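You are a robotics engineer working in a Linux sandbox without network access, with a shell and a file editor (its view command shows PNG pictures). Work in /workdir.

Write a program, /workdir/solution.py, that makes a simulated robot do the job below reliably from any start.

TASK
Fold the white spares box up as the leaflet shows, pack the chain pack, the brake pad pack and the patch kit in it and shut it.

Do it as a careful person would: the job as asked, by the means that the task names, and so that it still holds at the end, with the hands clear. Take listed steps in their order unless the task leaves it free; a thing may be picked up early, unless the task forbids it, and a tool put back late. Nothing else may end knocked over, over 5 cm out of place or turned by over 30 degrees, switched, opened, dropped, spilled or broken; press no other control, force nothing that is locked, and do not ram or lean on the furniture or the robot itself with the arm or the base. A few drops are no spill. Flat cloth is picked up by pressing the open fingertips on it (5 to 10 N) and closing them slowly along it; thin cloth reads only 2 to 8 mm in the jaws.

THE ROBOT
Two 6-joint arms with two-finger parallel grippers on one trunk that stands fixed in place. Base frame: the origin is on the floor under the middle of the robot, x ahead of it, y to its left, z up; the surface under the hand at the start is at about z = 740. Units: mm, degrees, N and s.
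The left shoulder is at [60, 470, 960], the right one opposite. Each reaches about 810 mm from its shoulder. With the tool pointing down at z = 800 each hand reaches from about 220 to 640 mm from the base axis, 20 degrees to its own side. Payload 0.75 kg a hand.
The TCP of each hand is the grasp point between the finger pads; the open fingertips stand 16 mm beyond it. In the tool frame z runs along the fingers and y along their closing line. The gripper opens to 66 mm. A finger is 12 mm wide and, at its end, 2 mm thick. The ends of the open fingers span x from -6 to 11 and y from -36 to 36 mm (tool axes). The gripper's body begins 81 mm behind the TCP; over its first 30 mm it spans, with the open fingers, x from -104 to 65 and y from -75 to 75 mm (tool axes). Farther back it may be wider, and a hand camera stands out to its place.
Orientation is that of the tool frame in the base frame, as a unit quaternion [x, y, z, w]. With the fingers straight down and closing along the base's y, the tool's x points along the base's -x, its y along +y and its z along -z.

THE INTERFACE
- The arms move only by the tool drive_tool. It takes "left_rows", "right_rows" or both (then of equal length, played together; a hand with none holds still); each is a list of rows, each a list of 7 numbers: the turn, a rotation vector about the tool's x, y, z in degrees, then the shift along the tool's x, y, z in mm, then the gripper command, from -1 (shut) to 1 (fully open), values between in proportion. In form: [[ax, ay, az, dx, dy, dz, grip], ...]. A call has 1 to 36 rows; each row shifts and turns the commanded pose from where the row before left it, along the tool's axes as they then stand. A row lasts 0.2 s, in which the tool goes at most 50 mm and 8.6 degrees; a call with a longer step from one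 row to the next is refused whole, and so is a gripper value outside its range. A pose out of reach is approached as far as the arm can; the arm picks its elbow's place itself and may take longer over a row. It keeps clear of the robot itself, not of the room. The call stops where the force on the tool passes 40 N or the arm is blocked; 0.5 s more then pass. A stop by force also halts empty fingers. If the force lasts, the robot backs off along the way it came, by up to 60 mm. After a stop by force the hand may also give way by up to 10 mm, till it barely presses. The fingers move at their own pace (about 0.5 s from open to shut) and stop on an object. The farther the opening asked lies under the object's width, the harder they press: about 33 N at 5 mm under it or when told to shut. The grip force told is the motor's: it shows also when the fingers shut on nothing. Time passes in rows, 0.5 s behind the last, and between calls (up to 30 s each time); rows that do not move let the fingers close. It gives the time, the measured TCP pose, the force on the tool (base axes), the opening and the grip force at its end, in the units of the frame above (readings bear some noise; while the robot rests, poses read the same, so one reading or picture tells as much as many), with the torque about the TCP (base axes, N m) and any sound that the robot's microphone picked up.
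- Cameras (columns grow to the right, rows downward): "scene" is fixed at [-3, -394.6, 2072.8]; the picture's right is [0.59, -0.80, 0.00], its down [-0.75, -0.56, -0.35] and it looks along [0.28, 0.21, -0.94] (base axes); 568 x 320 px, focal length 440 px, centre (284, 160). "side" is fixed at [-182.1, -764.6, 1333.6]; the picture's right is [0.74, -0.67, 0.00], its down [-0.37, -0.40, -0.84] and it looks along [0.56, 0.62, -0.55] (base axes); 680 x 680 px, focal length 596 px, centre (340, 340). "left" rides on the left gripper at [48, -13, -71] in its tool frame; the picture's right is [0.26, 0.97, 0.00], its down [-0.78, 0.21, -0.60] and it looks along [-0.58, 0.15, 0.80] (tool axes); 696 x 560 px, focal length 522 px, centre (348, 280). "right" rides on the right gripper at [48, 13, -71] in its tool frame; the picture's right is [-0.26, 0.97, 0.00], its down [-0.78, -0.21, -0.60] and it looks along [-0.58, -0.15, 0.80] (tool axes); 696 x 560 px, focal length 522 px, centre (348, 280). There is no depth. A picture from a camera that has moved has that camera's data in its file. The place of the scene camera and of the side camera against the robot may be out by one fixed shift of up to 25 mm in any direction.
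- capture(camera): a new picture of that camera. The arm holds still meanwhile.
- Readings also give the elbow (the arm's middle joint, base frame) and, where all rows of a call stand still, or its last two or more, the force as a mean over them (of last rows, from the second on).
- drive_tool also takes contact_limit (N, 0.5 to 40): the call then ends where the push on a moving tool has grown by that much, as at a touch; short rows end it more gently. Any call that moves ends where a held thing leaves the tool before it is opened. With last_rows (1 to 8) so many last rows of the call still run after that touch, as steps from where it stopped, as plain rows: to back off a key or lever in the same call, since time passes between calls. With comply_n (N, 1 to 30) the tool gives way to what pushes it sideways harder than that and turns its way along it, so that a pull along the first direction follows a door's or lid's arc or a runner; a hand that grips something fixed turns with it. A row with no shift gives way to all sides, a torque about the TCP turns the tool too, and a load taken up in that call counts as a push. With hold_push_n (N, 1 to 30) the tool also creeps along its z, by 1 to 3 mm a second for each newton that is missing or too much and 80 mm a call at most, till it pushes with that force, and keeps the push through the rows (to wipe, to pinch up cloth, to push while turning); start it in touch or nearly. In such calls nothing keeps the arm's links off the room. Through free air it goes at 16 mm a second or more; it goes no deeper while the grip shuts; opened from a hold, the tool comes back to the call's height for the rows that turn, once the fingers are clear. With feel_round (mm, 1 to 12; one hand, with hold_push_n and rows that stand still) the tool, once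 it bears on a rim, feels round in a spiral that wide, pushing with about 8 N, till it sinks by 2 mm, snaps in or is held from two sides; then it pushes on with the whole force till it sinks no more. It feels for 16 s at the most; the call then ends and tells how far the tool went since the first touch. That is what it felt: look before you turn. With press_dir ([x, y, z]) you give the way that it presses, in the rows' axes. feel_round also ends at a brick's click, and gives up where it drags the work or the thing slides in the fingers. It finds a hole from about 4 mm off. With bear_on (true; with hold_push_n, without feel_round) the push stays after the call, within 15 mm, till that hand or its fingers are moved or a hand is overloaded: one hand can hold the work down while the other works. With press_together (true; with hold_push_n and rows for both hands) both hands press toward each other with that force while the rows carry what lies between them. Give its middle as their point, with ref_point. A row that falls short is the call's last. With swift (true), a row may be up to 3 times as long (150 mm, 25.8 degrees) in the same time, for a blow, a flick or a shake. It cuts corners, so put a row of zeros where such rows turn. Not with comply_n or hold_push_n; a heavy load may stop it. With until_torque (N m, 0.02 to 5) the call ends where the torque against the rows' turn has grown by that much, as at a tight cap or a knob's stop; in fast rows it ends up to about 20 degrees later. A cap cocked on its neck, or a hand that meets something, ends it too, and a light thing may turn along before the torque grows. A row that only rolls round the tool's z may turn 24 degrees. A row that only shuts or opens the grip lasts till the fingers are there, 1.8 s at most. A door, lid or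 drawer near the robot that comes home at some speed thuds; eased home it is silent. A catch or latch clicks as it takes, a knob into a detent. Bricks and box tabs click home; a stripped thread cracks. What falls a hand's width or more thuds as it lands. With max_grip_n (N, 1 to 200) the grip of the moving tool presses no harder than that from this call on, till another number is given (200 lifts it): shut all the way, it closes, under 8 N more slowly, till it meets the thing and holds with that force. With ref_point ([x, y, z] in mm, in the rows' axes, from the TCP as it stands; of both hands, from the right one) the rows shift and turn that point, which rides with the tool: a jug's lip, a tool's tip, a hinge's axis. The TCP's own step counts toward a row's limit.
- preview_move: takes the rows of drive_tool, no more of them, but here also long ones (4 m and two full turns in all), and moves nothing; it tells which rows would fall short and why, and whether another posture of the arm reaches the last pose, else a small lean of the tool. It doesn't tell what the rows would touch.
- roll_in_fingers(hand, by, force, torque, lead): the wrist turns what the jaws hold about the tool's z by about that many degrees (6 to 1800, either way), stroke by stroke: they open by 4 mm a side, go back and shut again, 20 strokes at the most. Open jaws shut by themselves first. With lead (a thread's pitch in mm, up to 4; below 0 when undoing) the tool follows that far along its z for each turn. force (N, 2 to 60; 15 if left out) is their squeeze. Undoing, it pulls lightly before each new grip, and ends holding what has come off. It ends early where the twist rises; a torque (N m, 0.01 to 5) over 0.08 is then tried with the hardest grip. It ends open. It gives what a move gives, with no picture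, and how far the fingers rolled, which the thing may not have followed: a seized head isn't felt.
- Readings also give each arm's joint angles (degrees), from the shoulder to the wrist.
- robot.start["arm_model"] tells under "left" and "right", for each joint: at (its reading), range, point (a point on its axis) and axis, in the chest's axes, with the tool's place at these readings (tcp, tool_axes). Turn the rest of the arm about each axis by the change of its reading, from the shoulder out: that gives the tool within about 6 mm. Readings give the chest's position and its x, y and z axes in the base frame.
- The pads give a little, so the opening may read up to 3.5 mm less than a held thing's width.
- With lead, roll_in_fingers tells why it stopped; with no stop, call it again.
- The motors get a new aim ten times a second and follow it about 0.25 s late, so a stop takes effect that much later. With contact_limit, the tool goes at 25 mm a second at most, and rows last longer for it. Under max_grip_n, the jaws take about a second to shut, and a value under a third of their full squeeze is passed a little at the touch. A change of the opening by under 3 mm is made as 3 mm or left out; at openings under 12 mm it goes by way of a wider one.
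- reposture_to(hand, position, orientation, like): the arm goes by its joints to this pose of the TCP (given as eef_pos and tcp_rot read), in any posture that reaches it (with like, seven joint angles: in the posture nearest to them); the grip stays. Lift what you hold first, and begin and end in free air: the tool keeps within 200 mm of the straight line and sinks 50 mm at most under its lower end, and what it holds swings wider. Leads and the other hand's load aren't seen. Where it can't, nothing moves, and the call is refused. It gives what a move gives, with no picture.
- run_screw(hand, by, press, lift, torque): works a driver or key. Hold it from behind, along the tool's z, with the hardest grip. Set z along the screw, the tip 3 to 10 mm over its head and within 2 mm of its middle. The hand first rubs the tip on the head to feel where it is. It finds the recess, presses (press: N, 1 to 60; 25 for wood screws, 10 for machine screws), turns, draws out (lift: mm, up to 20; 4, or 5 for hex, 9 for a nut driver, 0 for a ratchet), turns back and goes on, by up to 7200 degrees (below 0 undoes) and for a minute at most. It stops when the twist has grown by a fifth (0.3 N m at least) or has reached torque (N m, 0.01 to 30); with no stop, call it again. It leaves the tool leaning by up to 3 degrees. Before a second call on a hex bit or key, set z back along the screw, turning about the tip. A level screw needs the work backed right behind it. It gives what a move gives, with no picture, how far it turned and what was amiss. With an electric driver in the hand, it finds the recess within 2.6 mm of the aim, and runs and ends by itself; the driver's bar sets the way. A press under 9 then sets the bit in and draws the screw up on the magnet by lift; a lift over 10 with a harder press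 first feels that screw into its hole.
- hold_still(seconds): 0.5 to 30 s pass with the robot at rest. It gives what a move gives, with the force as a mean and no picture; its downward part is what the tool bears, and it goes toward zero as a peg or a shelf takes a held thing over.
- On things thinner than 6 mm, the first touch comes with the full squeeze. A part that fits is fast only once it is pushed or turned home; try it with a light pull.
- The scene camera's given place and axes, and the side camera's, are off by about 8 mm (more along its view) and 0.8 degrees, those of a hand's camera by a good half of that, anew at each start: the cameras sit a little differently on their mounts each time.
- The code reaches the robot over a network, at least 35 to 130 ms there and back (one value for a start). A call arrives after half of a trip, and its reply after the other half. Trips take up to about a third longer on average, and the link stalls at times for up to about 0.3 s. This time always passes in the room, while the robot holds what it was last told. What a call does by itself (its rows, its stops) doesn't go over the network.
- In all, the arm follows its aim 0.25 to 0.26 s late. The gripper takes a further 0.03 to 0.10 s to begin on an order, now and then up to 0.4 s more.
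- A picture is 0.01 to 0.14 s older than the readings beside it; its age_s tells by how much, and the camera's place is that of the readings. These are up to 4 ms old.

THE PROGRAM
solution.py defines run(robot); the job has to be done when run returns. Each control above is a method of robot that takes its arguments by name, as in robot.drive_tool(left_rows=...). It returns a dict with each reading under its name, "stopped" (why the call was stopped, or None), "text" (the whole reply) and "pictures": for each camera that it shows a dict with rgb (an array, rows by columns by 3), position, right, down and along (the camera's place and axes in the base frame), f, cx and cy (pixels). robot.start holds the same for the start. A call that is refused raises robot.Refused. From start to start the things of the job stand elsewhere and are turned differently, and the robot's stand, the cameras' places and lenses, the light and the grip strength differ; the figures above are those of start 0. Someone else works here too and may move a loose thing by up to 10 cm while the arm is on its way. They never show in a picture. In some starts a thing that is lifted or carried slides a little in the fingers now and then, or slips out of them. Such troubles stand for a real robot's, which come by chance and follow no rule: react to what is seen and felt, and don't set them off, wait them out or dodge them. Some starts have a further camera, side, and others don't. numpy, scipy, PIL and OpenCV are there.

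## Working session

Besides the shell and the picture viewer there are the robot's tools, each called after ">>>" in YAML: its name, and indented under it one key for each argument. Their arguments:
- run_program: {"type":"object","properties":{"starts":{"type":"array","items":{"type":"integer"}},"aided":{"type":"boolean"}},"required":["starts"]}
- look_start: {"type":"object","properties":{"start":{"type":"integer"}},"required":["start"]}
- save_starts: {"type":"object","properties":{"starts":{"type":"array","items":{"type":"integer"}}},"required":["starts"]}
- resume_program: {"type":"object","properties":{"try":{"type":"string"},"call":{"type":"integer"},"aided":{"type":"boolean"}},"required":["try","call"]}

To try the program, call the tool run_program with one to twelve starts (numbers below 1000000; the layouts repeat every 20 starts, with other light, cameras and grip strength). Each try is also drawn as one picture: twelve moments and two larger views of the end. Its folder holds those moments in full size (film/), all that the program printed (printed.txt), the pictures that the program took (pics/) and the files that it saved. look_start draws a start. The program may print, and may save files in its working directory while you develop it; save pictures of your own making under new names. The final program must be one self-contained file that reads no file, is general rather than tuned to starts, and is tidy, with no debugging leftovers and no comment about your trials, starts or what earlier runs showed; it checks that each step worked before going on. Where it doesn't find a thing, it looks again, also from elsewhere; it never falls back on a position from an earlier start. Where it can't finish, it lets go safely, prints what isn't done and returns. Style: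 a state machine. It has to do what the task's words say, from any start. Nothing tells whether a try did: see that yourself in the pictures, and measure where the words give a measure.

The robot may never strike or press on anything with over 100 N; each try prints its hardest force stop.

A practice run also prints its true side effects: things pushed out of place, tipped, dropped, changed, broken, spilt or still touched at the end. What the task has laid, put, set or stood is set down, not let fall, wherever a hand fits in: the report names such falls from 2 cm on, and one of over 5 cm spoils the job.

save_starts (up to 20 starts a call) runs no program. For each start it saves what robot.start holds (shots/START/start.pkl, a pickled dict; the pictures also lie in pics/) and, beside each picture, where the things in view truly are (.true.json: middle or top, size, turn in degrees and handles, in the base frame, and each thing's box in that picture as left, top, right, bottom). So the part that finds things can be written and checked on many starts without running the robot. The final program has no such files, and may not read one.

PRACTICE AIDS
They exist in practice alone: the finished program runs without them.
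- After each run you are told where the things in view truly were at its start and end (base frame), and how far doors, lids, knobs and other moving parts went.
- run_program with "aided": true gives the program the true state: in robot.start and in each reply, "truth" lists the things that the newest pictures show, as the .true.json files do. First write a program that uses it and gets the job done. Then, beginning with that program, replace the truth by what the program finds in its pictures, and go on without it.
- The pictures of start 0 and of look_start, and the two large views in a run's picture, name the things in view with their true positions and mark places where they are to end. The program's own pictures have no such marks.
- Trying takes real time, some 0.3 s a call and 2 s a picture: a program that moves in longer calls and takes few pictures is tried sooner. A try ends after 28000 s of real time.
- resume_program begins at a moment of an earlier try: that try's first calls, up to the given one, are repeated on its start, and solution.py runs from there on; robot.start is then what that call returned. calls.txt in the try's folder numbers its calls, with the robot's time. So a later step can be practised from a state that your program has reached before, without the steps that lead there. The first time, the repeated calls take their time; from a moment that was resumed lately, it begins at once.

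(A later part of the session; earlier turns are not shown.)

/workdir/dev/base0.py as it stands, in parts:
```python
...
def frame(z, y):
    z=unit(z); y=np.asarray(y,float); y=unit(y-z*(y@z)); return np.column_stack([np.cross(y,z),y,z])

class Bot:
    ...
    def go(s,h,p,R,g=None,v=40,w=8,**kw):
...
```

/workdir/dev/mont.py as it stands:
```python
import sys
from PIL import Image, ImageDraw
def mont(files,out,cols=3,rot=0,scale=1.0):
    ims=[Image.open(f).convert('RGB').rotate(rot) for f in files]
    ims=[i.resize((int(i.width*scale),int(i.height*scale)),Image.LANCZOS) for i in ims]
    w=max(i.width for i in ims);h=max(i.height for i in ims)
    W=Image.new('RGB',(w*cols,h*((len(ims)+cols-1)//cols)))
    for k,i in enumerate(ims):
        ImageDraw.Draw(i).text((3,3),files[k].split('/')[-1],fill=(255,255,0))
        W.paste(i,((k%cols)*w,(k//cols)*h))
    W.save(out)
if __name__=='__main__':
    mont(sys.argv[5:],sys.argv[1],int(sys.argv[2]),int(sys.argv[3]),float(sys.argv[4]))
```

View /workdir/tmp/m.png

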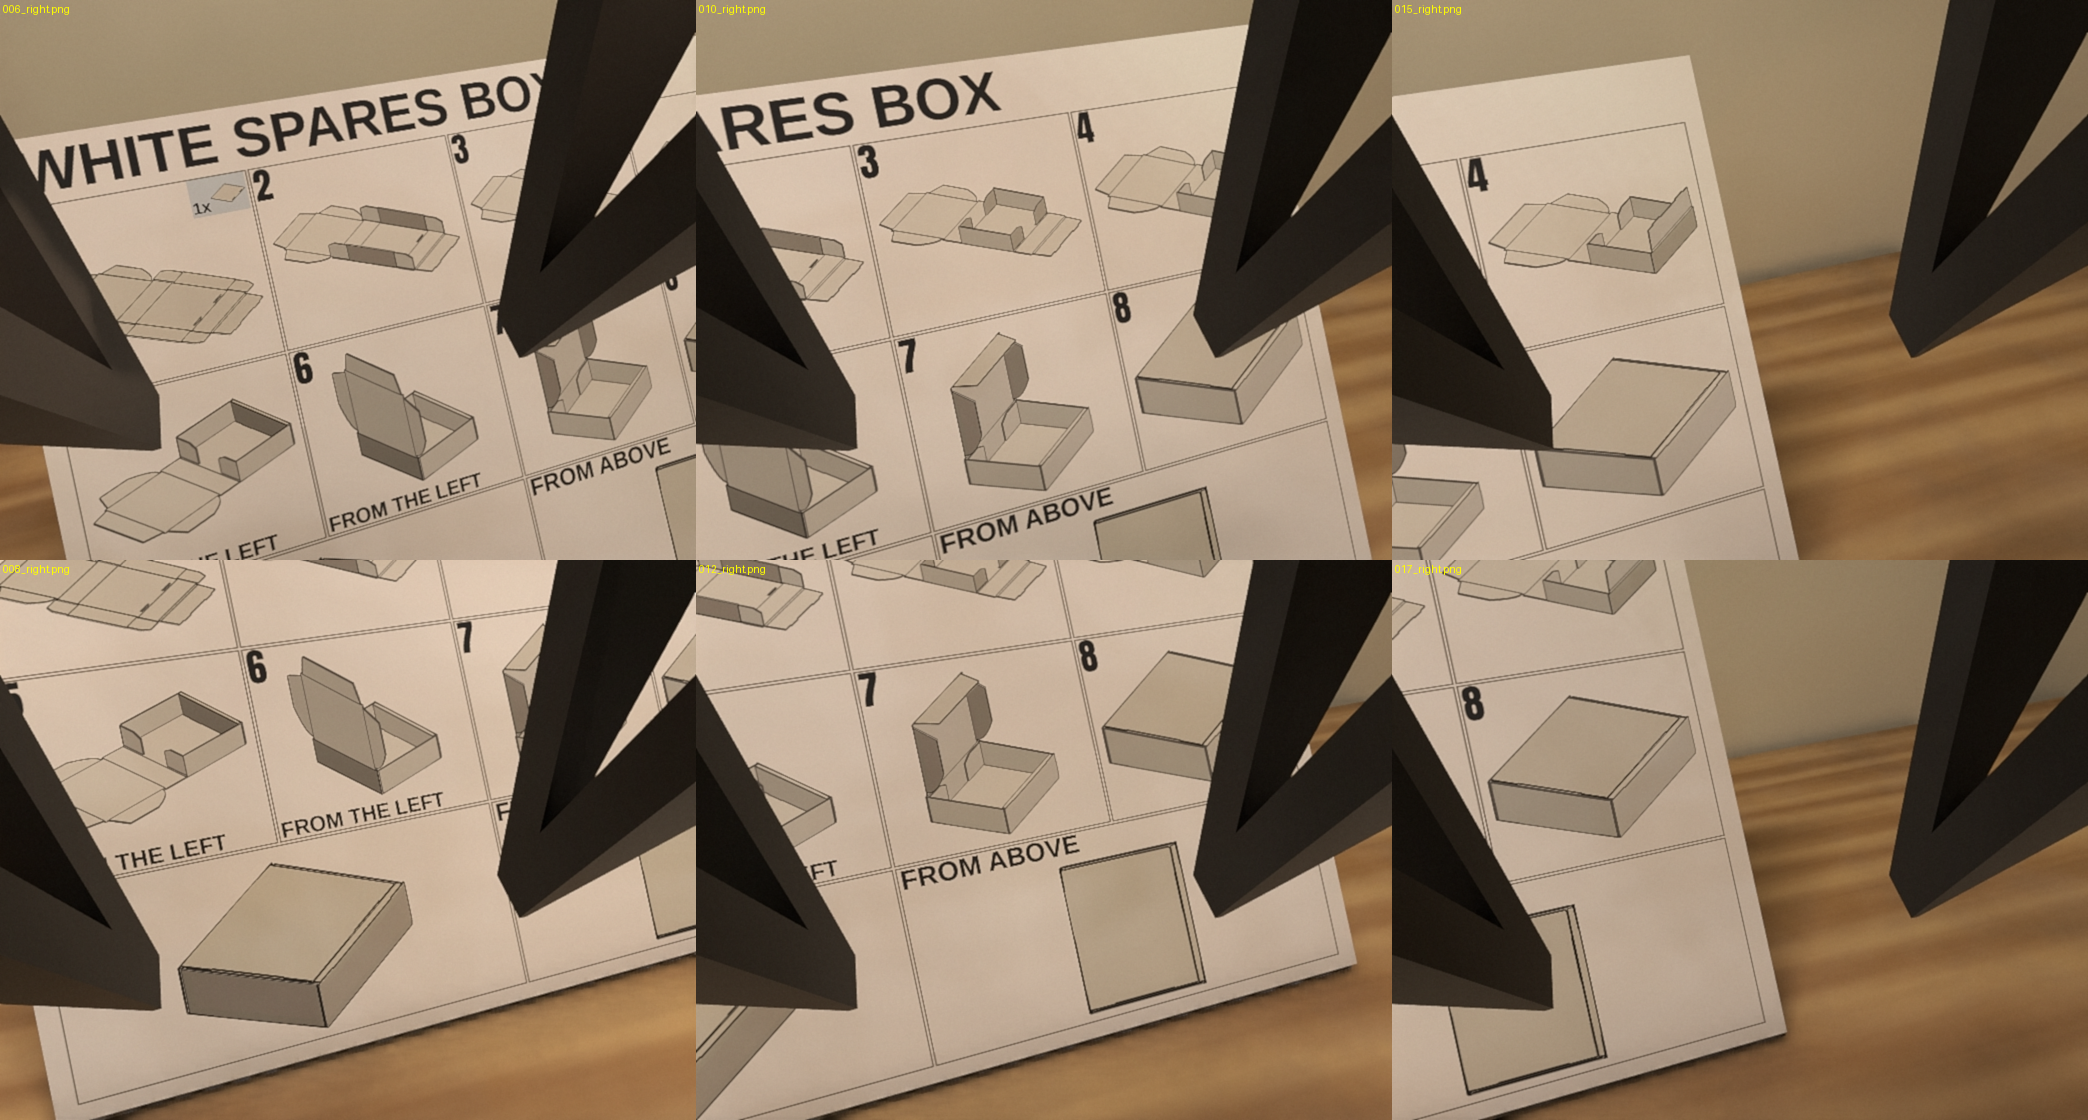

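View /workdir/tmp/m2.png

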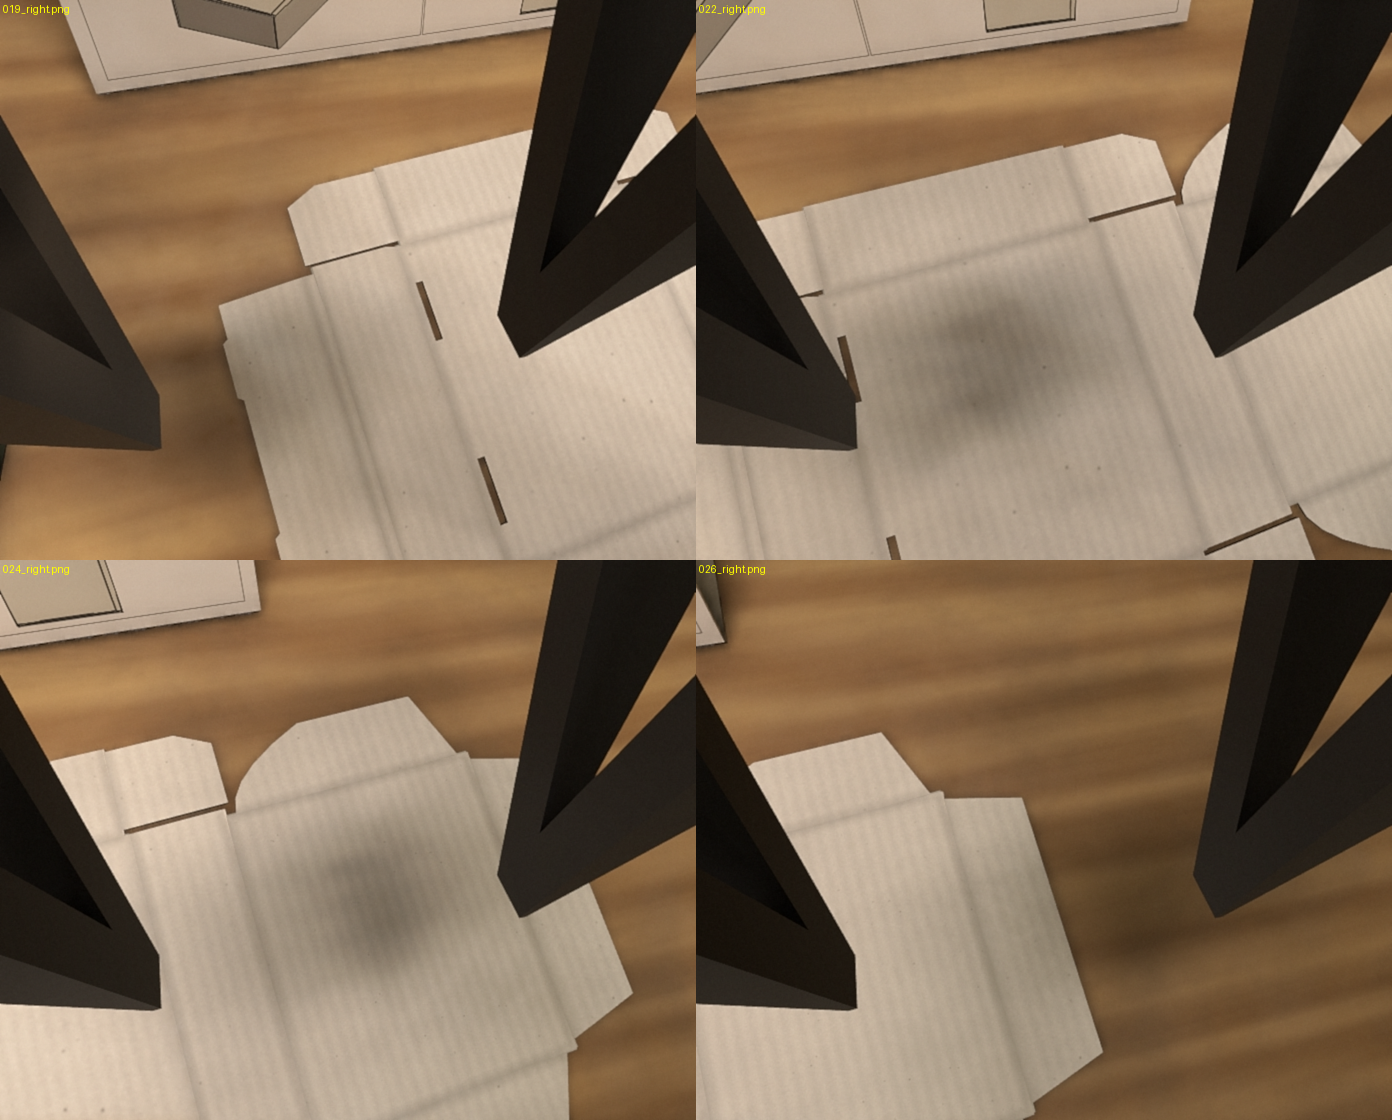

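```bash
cd /workdir/runs/002_start0/pics; python3 - <<'E'
from PIL import Image
def c(f,box,s=3):
    i=Image.open(f).rotate(180).crop(box); return i.resize((i.width*s,i.height*s),Image.BICUBIC)
L=[c('006_right.png',(260,170,470,300)),c('010_right.png',(170,160,400,280)),c('015_right.png',(85,160,315,290)),c('008_right.png',(40,110,260,280)),c('008_right.png',(270,80,460,250)),c('012_right.png',(195,100,385,285)),c('015_right.png',(130,340,350,510)),c('008_right.png',(165,290,425,480)),c('012_right.png',(345,270,530,465))]
W=Image.new('RGB',(2100,1560))
for k,i in enumerate(L): W.paste(i,((k%3)*700,[0,400,970][k//3]))
W.save('/workdir/tmp/m.png')
E
cd /workdir; python3 dev/mont.py tmp/m2.png 2 0 1.5 runs/002_start0/pics/029_scene.png runs/002_start0/pics/030_side.png
```

```text
(no output)
```

View /workdir/tmp/m.png

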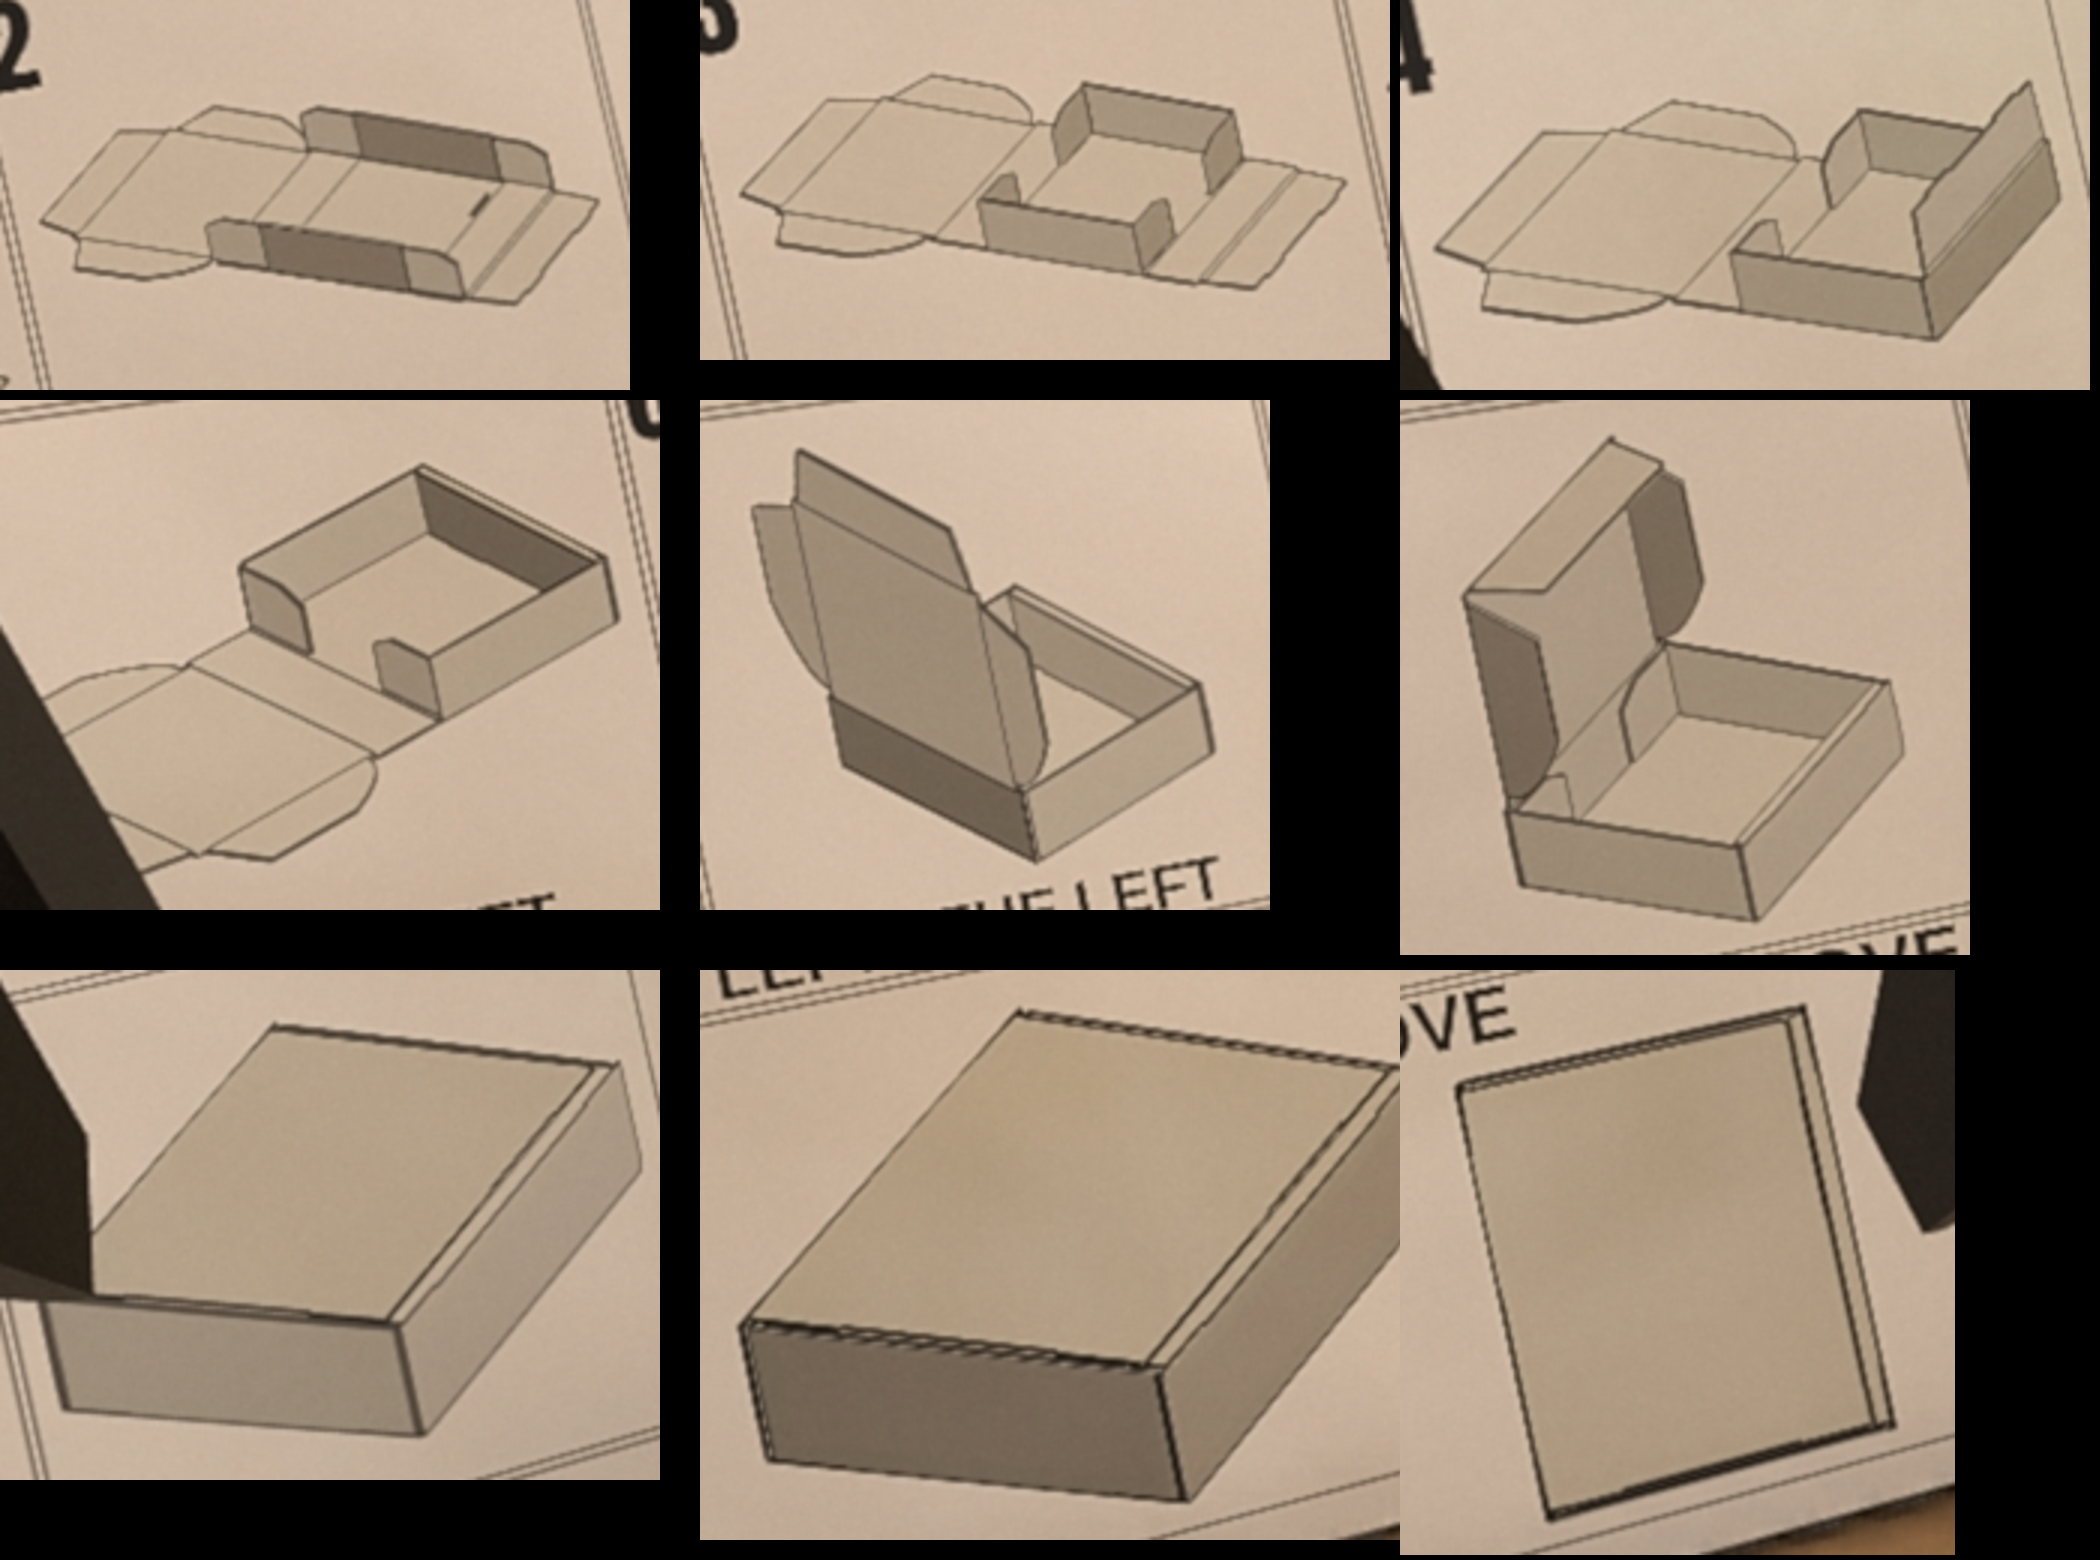

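View /workdir/tmp/m2.png

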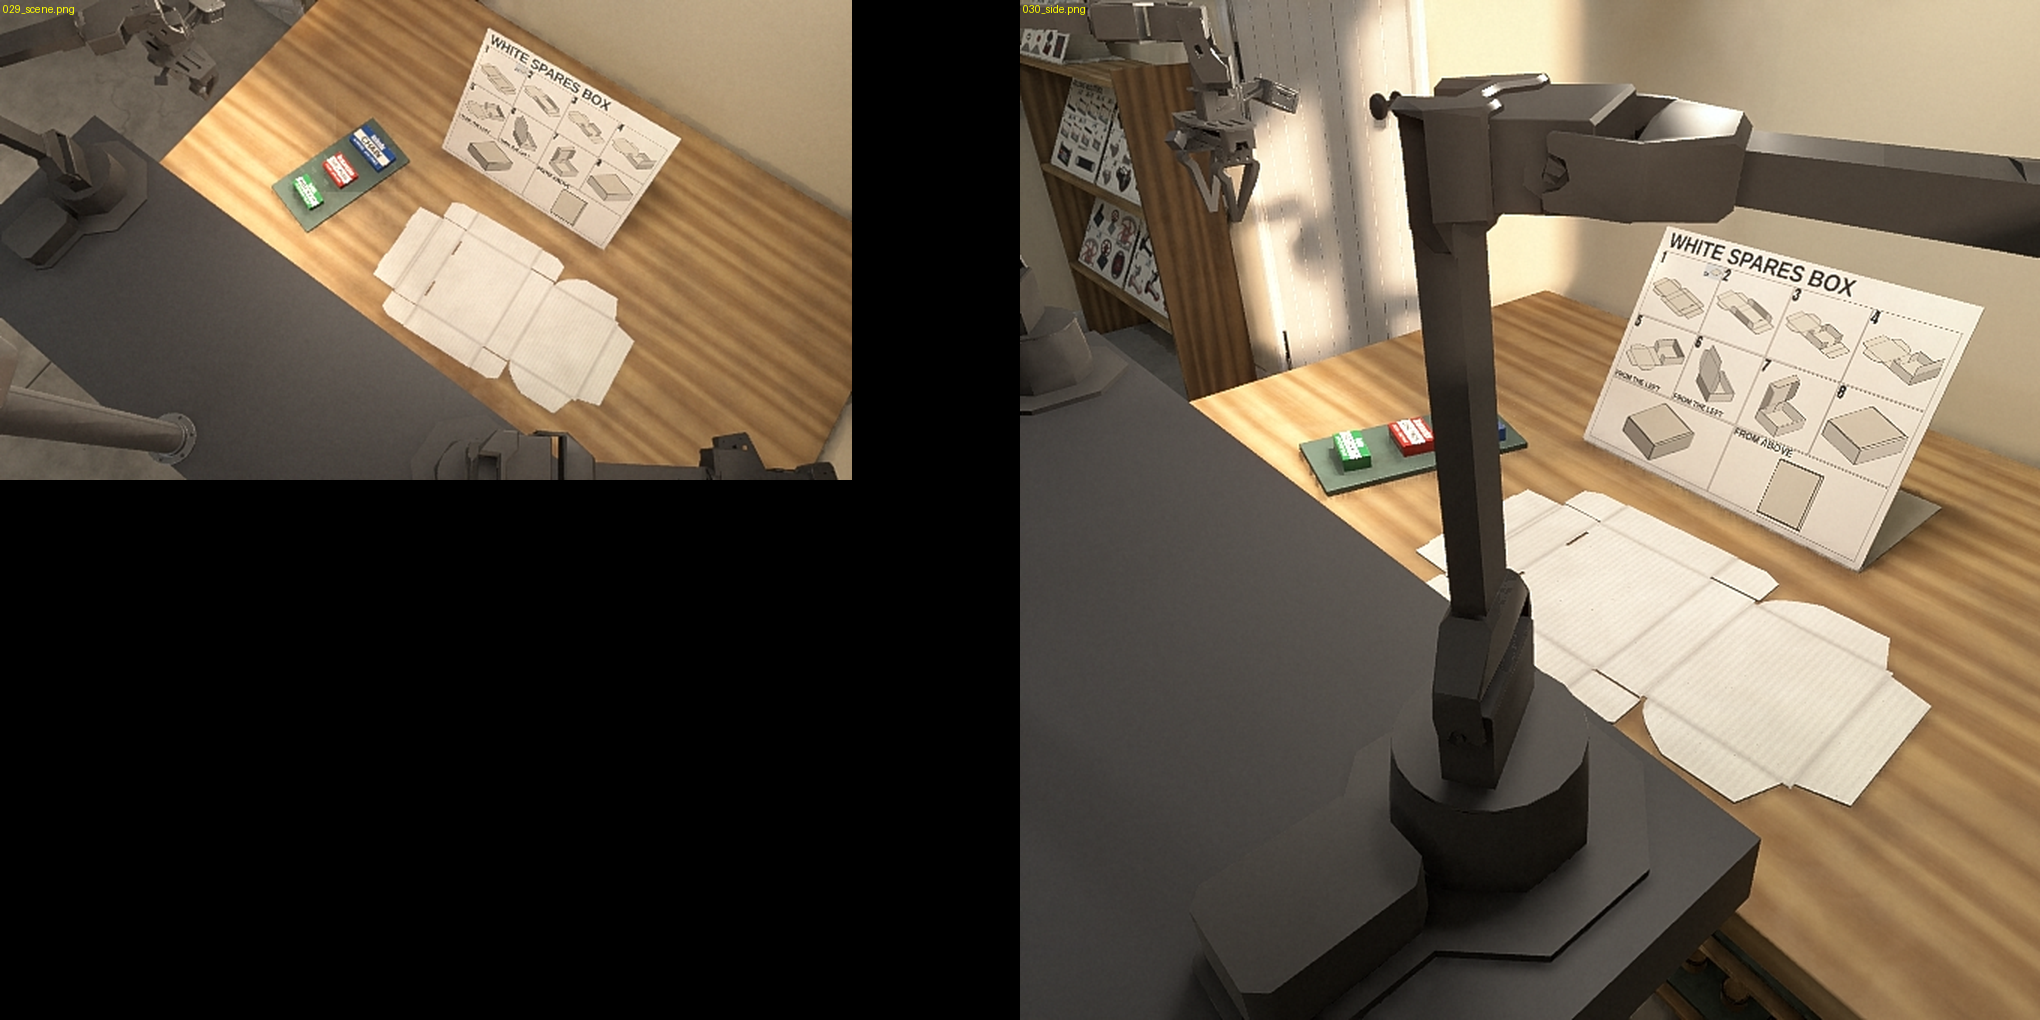

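```bash
cd /workdir/dev && cat > p_look2.py <<'E'
def run(robot):
    b=Bot(robot)
    log=[]
    def cap(c):
        r=robot.capture(camera=c)
        log.append(dict(cam=c,pic=r['pictures'][c],truth=r.get('truth'),state={k:v for k,v in b.last.items() if k not in('pictures','truth','arm_model')}))
    D=frame([0,0,-1],[0,1,0])
    def tilt(a,yaw=0): return Rot.from_euler('z',yaw,degrees=True).as_matrix()@Rot.from_euler('y',-a,degrees=True).as_matrix()@D
    b.go('left',[300,330,1050],D)
    for g in (1,0.5,0,-0.5,-1):
        b.go('right',[380,-300,900],tilt(-25),g); b.go('right',[380,-300,900],tilt(-25),g)
        cap('right')
    b.grip['right']=1
    for p,a,yaw in [([380,-300,1100],-30,0),([380,-400,1050],-30,0),([330,-300,1000],-20,40),([330,-350,1000],-10,80),([400,-250,900],0,90),([400,-350,850],0,90),([380,-250,850],0,-90),([380,-180,850],0,-60),([300,-200,850],0,0),([300,-400,850],0,0),([300,-520,850],0,0),([300,-520,950],-10,0),([330,-250,830],20,45),([330,-380,830],20,90),([400,-400,900],0,135)]:
        b.go('right',p,tilt(a,yaw)); cap('right')
    b.go('right',[330,-380,1000],tilt(0,0))
    b.go('right',[330,-600,1000],tilt(0,0))
    for p,a,yaw in [([350,50,950],0,-60),([350,0,900],0,-90),([350,-50,900],10,-70),([380,-100,850],30,-60),([380,-150,820],40,-65),([380,-190,800],45,-65),([380,0,850],-20,-90)]:
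        b.go('left',p,tilt(a,yaw)); cap('left')
    # look at the other hand
    b.go('left',[380,100,950],tilt(0,0))
    b.go('right',[330,-250,950],tilt(0,0))
    b.go('right',[380,-60,930],tilt(55,90)); cap('right')
    b.go('left',[380,100,950],tilt(0,-90)); cap('right')
    b.go('left',[380,100,950],tilt(0,-90),-1);b.go('left',[380,100,950],tilt(0,-90),-1); cap('right')
    b.go('left',[380,130,930],tilt(0,-90),1); 
    b.go('right',[380,-100,930],tilt(55,90)); cap('right')
    b.go('left',[380,130,930],tilt(0,0),1); cap('right')
    pickle.dump(log,open('log.pkl','wb'))
E
cat base0.py p_look2.py > ../solution.py
```

```text
(no output)
```

>>> run_program:
  starts: [0]
  aided: true

```text
start 0: the program ran to its end; ended at 73 s after 76 calls; force stops 0; side effects: none; picture: runs/003_start0/film.png
truly, at the start (base frame, mm): white spares box middle [374.0, -262.0, 741.0], turned -176.0 degrees; chain pack middle [496.0, 101.0, 759.0], turned -104.0 degrees; white spares box inside top [374.0, -264.0, 743.0], turned -176.0 degrees; brake pad pack middle [411.0, 125.0, 758.0], turned -108.0 degrees; patch kit middle [329.0, 148.0, 758.0], turned -111.0 degrees; spares board middle [411.0, 125.0, 744.0], turned -106.0 degrees; white spares box front wall middle [367.0, -154.0, 741.0], turned to -0.0 degrees (shut 90.0, open 0.0); white spares box left side middle [497.0, -254.0, 741.0], turned to 0.0 degrees (shut 90.0, open 0.0); white spares box back wall middle [381.0, -370.0, 741.0], turned to -0.0 degrees (shut 90.0, open 0.0); white spares box right side middle [251.0, -271.0, 741.0], turned to 0.0 degrees (shut 90.0, open 0.0); white spares box wall top middle [365.0, -124.0, 741.0], turned to -0.0 degrees (shut 90.0, open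 0.0); white spares box inner wall middle [363.0, -95.0, 741.0], turned to -0.0 degrees (shut 90.0, open 0.0); white spares box left front ear middle [489.0, -146.0, 741.0], turned to -0.0 degrees (shut 90.0, open 0.0); white spares box left back ear middle [504.0, -361.0, 741.0], turned to 0.0 degrees (shut 90.0, open 0.0); white spares box right front ear middle [244.0, -163.0, 741.0], turned to -0.0 degrees (shut 90.0, open 0.0); white spares box right back ear middle [259.0, -378.0, 741.0], turned to 0.0 degrees (shut 90.0, open 0.0)
truly, at the end (base frame, mm): white spares box middle [374.0, -262.0, 741.0], turned -176.0 degrees; chain pack middle [496.0, 101.0, 759.0], turned -104.0 degrees; white spares box inside top [374.0, -264.0, 743.0], turned -176.0 degrees; brake pad pack middle [411.0, 125.0, 758.0], turned -108.0 degrees; patch kit middle [329.0, 148.0, 758.0], turned -111.0 degrees; spares board middle [411.0, 125.0, 744.0], turned -106.0 degrees; white spares box inner wall middle [363.0, -95.0, 741.0], turned to -0.0 degrees (shut 90.0, open 0.0); white spares box wall top middle [365.0, -124.0, 741.0], turned to -0.0 degrees (shut 90.0, open 0.0); white spares box front wall middle [367.0, -154.0, 741.0], turned to -0.0 degrees (shut 90.0, open 0.0); white spares box left front ear middle [489.0, -146.0, 741.0], turned to -0.0 degrees (shut 90.0, open 0.0); white spares box right front ear middle [244.0, -163.0, 741.0], turned to -0.0 degrees (shut 90.0, open 0.0); white spares box left side middle [497.0, -254.0, 741.0], turned to 0.0 degrees (shut 90.0, open 0.0); white spares box right side middle [251.0, -271.0, 741.0], turned to 0.0 degrees (shut 90.0, open 0.0); white spares box back wall middle [381.0, -370.0, 741.0], turned to -0.0 degrees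 (shut 90.0, open 0.0); white spares box left back ear middle [504.0, -361.0, 741.0], turned to 0.0 degrees (shut 90.0, open 0.0); box leaflet middle [695.0, -226.0, 873.0], turned -89.0 degrees
truly, parts that move: white spares box front wall turns from 90 (shut) to 0 (open) degrees: -0 at the start, -0 to -0 on the way, -0 at the end; white spares box left side turns from 90 (shut) to 0 (open) degrees: 0 at the start, 0 to 0 on the way, 0 at the end; white spares box back wall turns from 90 (shut) to 0 (open) degrees: -0 at the start, -0 to -0 on the way, -0 at the end; white spares box right side turns from 90 (shut) to 0 (open) degrees: 0 at the start, 0 to 0 on the way, 0 at the end; white spares box wall top turns from 90 (shut) to 0 (open) degrees: -0 at the start, -0 to -0 on the way, -0 at the end; white spares box inner wall turns from 90 (shut) to 0 (open) degrees: -0 at the start, -0 to -0 on the way, -0 at the end; white spares box left front ear turns from 90 (shut) to 0 (open) degrees: -0 at the start, -0 to -0 on the way, -0 at the end; white spares box left back ear turns from 90 (shut) to 0 (open) degrees: 0 at the start, 0 to 0 on the way, 0 at the end
1  0.1  0.5] None [-3.7, 6.4, -1.7] [55.1, 32.0, 0.0, 63.9, 0.1, 84.1, -4.4] 47.3 []
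go left [350.   0. 900.] -> [351.2   2.6 901.8] [1.2 2.6 1.8] [0.2 0.2 0.6] None [-4.9, 7.3, -1.0] [58.1, 44.7, 0.0, 51.1, 0.1, 84.6, -31.4] 48.7 []
go left [350. -50. 900.] -> [352.4 -46.6 901.6] [2.4 3.4 1.6] [ 0.4  0.1 -0.3] None [-4.9, 9.4, -1.5] [60.0, 47.5, 0.0, 46.3, 1.6, 76.7, -10.6] 49.9 []
go left [ 380. -100.  850.] -> [384.7 -98.9 857.8] [4.7 1.1 7.8] [-0.1 -0.4  0.2] None [0.9, -0.4, 2.8] [60.4, 49.1, 0.0, 56.6, -0.7, 44.1, 0.9] 51.1 []
go left [ 380. -150.  820.] -> [ 380.3 -146.6  819.7] [ 0.3  3.4 -0.3] [ 0.6 -0.1  0.2] None [-4.7, 8.1, 1.4] [62.1, 57.2, 0.0, 51.9, 2.8, 31.5, -4.6] 52.3 []
go left [ 380. -190.  800.] -> [ 381.7 -188.1  799.3] [ 1.7  1.9 -0.7] [ 0.8 -0.  -0.1] None [-5.1, 10.5, 2.5] [63.8, 68.9, 0.0, 34.6, 1.2, 32.2, -2.2] 53.3 []
go left [380.   0. 850.] -> [ 377.3 -100.9  824.5] [  -2.7 -100.9  -25.5] [-33.7  -7.6  11.7] None [-4.2, 4.5, 0.5] [60.8, 70.8, 0.0, 16.2, 0.5, 78.3, -16.5] 54.9 []
go left [380. 100. 950.] -> [343.7  34.7 843.4] [ -36.3  -65.3 -106.6] [-33.3  -7.1  10.9] None [3.1, -5.0, -2.8] [52.8, 26.0, 0.0, 104.5, 33.0, 20.1, 35.8] 57.9 []
go right [ 330. -250.  950.] -> [ 326.9 -252.6  945.4] [-3.1 -2.6 -4.6] [ 0.  -0.2  0. ] None [-3.1, -3.3, -1.5] [39.2, 1.3, 0.0, 110.9, -0.1, 67.7, 39.3] 60.3 []
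go right [380. -60. 930.] -> [376.3 -61.  925. ] [-3.7 -1.  -5. ] [-0.5 -0.3  0.1] None [-3.6, -2.4, 1.1] [38.0, 20.4, 0.0, 106.3, 75.3, 41.4, -107.8] 63.5 []
go left [380. 100. 950.] -> [344.7  35.8 844.4] [ -35.3  -64.2 -105.6] [-33.6  -7.1  12. ] None [1.7, -1.6, -2.3] [52.7, 25.7, 0.0, 104.8, 33.0, 19.7, -53.3] 66.5 []
go left [380. 100. 950.] -> [343.8  36.3 843.8] [ -36.2  -63.7 -106.2] [-33.4  -7.   11.6] None [0.3, -0.1, -1.4] [52.7, 25.7, 0.0, 104.8, 32.7, 20.0, -53.4] 67.7 []
go left [380. 100. 950.] -> [343.9  36.2 844. ] [ -36.1  -63.8 -106. ] [-33.4  -7.   11.6] None [-0.2, -1.0, -2.0] [52.7, 25.7, 0.0, 104.8, 32.7, 20.0, -53.4] 68.4 []
go left [380. 130. 930.] -> [345.3  44.7 823.5] [ -34.7  -85.3 -106.5] [-34.6  -7.9  11. ] None [1.5, -0.5, 1.9] [51.8, 27.3, 0.0, 108.0, 46.6, 15.6, -69.0] 69.3 []
go right [ 380. -100.  930.] -> [382.1 -97.4 920.1] [ 2.1  2.6 -9.9] [-0.6 -0.1 -0. ] None [5.1, 2.0, -1.1] [33.2, 18.5, 0.0, 110.6, 75.8, 44.5, -112.3] 70.0 []
go left [380. 130. 930.] -> [345.1  45.7 821.4] [ -34.9  -84.3 -108.6] [-34.7  -8.1  11.2] None [0.4, -0.1, 1.5] [51.7, 27.4, 0.0, 108.3, 47.7, 15.2, 20.0] 73.2 []
```

```bash
ls /workdir/runs/ /workdir/runs/*
```

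```text
/workdir/runs/:
002_start0
003_start0

/workdir/runs/002_start0:
calls.txt
film
film.png
pics
printed.txt
solution.py

/workdir/runs/003_start0:
calls.txt
film
film.png
log.pkl
pics
printed.txt
solution.py
```

```bash
cd /workdir/runs/003_start0; cut -c1-220 printed.txt | sed -n 10,32p; ls pics/*.png | tr '\n' ' '; python3 /workdir/dev/mont.py /workdir/tmp/m.png 6 0 0.5 $(ls pics/*.png | grep -v 000_)
```

```text
go right [ 380. -300.  900.] -> [ 379.5 -298.   901.8] [-0.5  2.   1.8] [ 0.1 -0.2  0.1] None [-1.8, -0.2, -0.3] [23.0, 22.3, 0.0, 93.8, 9.6, 87.0, 20.4] 10.2 []
go right [ 380. -300.  900.] -> [ 379.5 -298.1  901.8] [-0.5  1.9  1.8] [ 0.1 -0.2  0.1] None [-2.5, -0.8, -0.1] [23.0, 22.3, 0.0, 93.8, 9.6, 87.0, 20.4] 11.0 []
go right [ 380. -300. 1100.] -> [ 377.9 -298.5 1093. ] [-2.1  1.5 -7. ] [ 0.  -0.3  0.1] None [-4.6, -1.4, -2.9] [22.4, 19.0, 0.0, 62.9, 13.3, 125.2, 27.2] 12.6 []
go right [ 380. -400. 1050.] -> [ 382.1 -397.7 1041.7] [ 2.1  2.3 -8.3] [ 0.4  0.1 -0.5] None [6.4, 2.2, 0.7] [9.5, 13.7, 0.0, 80.6, 5.8, 115.3, 10.9] 14.0 []
go right [ 330. -300. 1000.] -> [ 331.9 -298.9  993.6] [ 1.9  1.1 -6.4] [-0.1 -0.1 -0.8] None [4.9, 3.3, 1.0] [33.4, 7.4, 0.0, 95.9, -2.0, 96.8, -5.7] 15.8 []
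go right [ 330. -350. 1000.] -> [ 331.1 -347.8  994.4] [ 1.1  2.2 -5.6] [ 0.  -0.2 -0.2] None [4.0, 2.5, 0.9] [29.5, -6.2, 0.0, 110.4, -7.9, 82.1, -48.9] 17.6 []
go right [ 400. -250.  900.] -> [ 399.4 -253.5  896.5] [-0.6 -3.5 -3.5] [-0.4 -0.1 -0.5] None [-3.0, -3.8, -0.2] [32.7, 15.3, 0.0, 102.0, -0.5, 63.0, -56.6] 19.0 []
go right [ 400. -350.  850.] -> [ 402.3 -346.   843.9] [ 2.3  4.  -6.1] [-0.1  0.1 -0.2] None [4.5, 0.7, -1.4] [19.9, 14.7, 0.0, 115.0, -0.1, 50.4, -69.9] 20.2 []
go right [ 380. -250.  850.] -> [ 380.4 -252.1  846.3] [ 0.4 -2.1 -3.7] [ 0.  -0.3 -0. ] None [-3.6, -2.6, 0.3] [34.3, 17.7, 0.0, 109.5, -0.1, 52.5, 124.3] 25.5 []
go right [ 380. -180.  850.] -> [ 381.1 -181.9  846.8] [ 1.1 -1.9 -3.2] [-0.2 -0.3 -0.7] None [-4.3, -3.4, 1.2] [42.1, 24.4, 0.0, 98.3, -0.4, 57.1, 102.9] 26.9 []
go right [ 300. -200.  850.] -> [ 304.5 -200.4  842.3] [ 4.5 -0.4 -7.7] [-0.5 -0.2 -0.8] None [4.0, 3.2, -1.1] [48.0, 14.9, 0.0, 115.0, -0.6, 50.4, 49.2] 29.1 []
go right [ 300. -400.  850.] -> [ 301.7 -396.4  844. ] [ 1.7  3.6 -6. ] [ 0.2 -0.3 -0.3] None [2.3, 1.7, -1.5] [16.8, -2.6, 0.0, 139.4, 0.2, 42.8, 17.0] 30.7 []
go right [ 300. -520.  850.] -> [ 297.3 -515.   844. ] [-2.7  5.  -6. ] [ 0.7 -0.5 -0.2] None [-2.7, 1.3, -0.2] [-11.3, -4.3, 0.0, 141.5, 1.1, 42.6, -11.9] 31.9 []
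go right [ 300. -520.  950.] -> [ 296.3 -518.2  939.2] [ -3.7   1.8 -10.8] [ 1.2 -0.  -0.3] None [0.0, -1.9, -1.7] [-11.0, -10.1, 0.0, 125.8, -0.6, 74.5, -10.6] 33.2 []
go right [ 330. -250.  830.] -> [ 329.2 -252.2  826.4] [-0.8 -2.2 -3.6] [-0.1 -0.1 -0.4] None [-3.6, -2.3, 1.2] [37.7, 6.8, 0.0, 135.4, 7.4, 18.2, -13.6] 35.4 []
go right [ 330. -380.  830.] -> [ 329.1 -375.2  826.9] [-0.9  4.8 -3.1] [ 0.6 -0.5 -0.5] None [-4.0, 0.5, 1.1] [5.3, 5.3, 0.0, 137.6, 33.3, 39.3, -110.8] 37.2 []
go right [ 400. -400.  900.] -> [ 397.8 -400.1  895.3] [-2.2 -0.1 -4.7] [ 0.7 -0.1 -1. ] None [-4.7, -1.6, -1.1] [11.3, 5.6, 0.0, 116.0, 0.9, 58.1, -123.3] 39.2 []
go right [ 330. -380. 1000.] -> [ 326.9 -380.8  989.7] [ -3.1  -0.8 -10.3] [0.1 0.7 0.1] None [0.6, -0.5, -2.6] [18.3, -12.4, 0.0, 117.1, 0.3, 76.0, 18.1] 43.4 []
go right [ 330. -600. 1000.] -> [ 325.2 -595.6  992.8] [-4.8  4.4 -7.2] [ 1.1 -0.1 -0.3] None [-3.5, 2.1, -2.3] [-26.2, -10.5, 0.0, 114.6, 1.2, 76.3, -26.2] 45.1 []
go left [350.  50. 950.] -> [350.3  52.9 952.3] [0.3 2.9 2.3] [-0.1  0.1  0.5] None [-3.7, 6.4, -1.7] [55.1, 32.0, 0.0, 63.9, 0.1, 84.1, -4.4] 47.3 []
go left [350.   0. 900.] -> [351.2   2.6 901.8] [1.2 2.6 1.8] [0.2 0.2 0.6] None [-4.9, 7.3, -1.0] [58.1, 44.7, 0.0, 51.1, 0.1, 84.6, -31.4] 48.7 []
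go left [350. -50. 900.] -> [352.4 -46.6 901.6] [2.4 3.4 1.6] [ 0.4  0.1 -0.3] None [-4.9, 9.4, -1.5] [60.0, 47.5, 0.0, 46.3, 1.6, 76.7, -10.6] 49.9 []
go left [ 380. -100.  850.] -> [384.7 -98.9 857.8] [4.7 1.1 7.8] [-0.1 -0.4  0.2] None [0.9, -0.4, 2.8] [60.4, 49.1, 0.0, 56.6, -0.7, 44.1, 0.9] 51.1 []
pics/000_left.png pics/000_right.png pics/000_scene.png pics/000_side.png pics/004_right.png pics/008_right.png pics/011_right.png pics/014_right.png pics/018_right.png pics/020_right.png pics/022_right.png pics/024_right.png pics/027_right.png pics/029_right.png pics/031_right.png pics/034_right.png pics/036_right.png pics/038_right.png pics/041_right.png pics/043_right.png pics/045_right.png pics/047_right.png pics/050_right.png pics/052_right.png pics/057_left.png pics/060_left.png pics/062_left.png pics/064_left.png pics/066_left.png pics/068_left.png pics/071_left.png pics/076_right.png pics/079_right.png pics/082_right.png pics/085_right.png pics/088_right.png 
```

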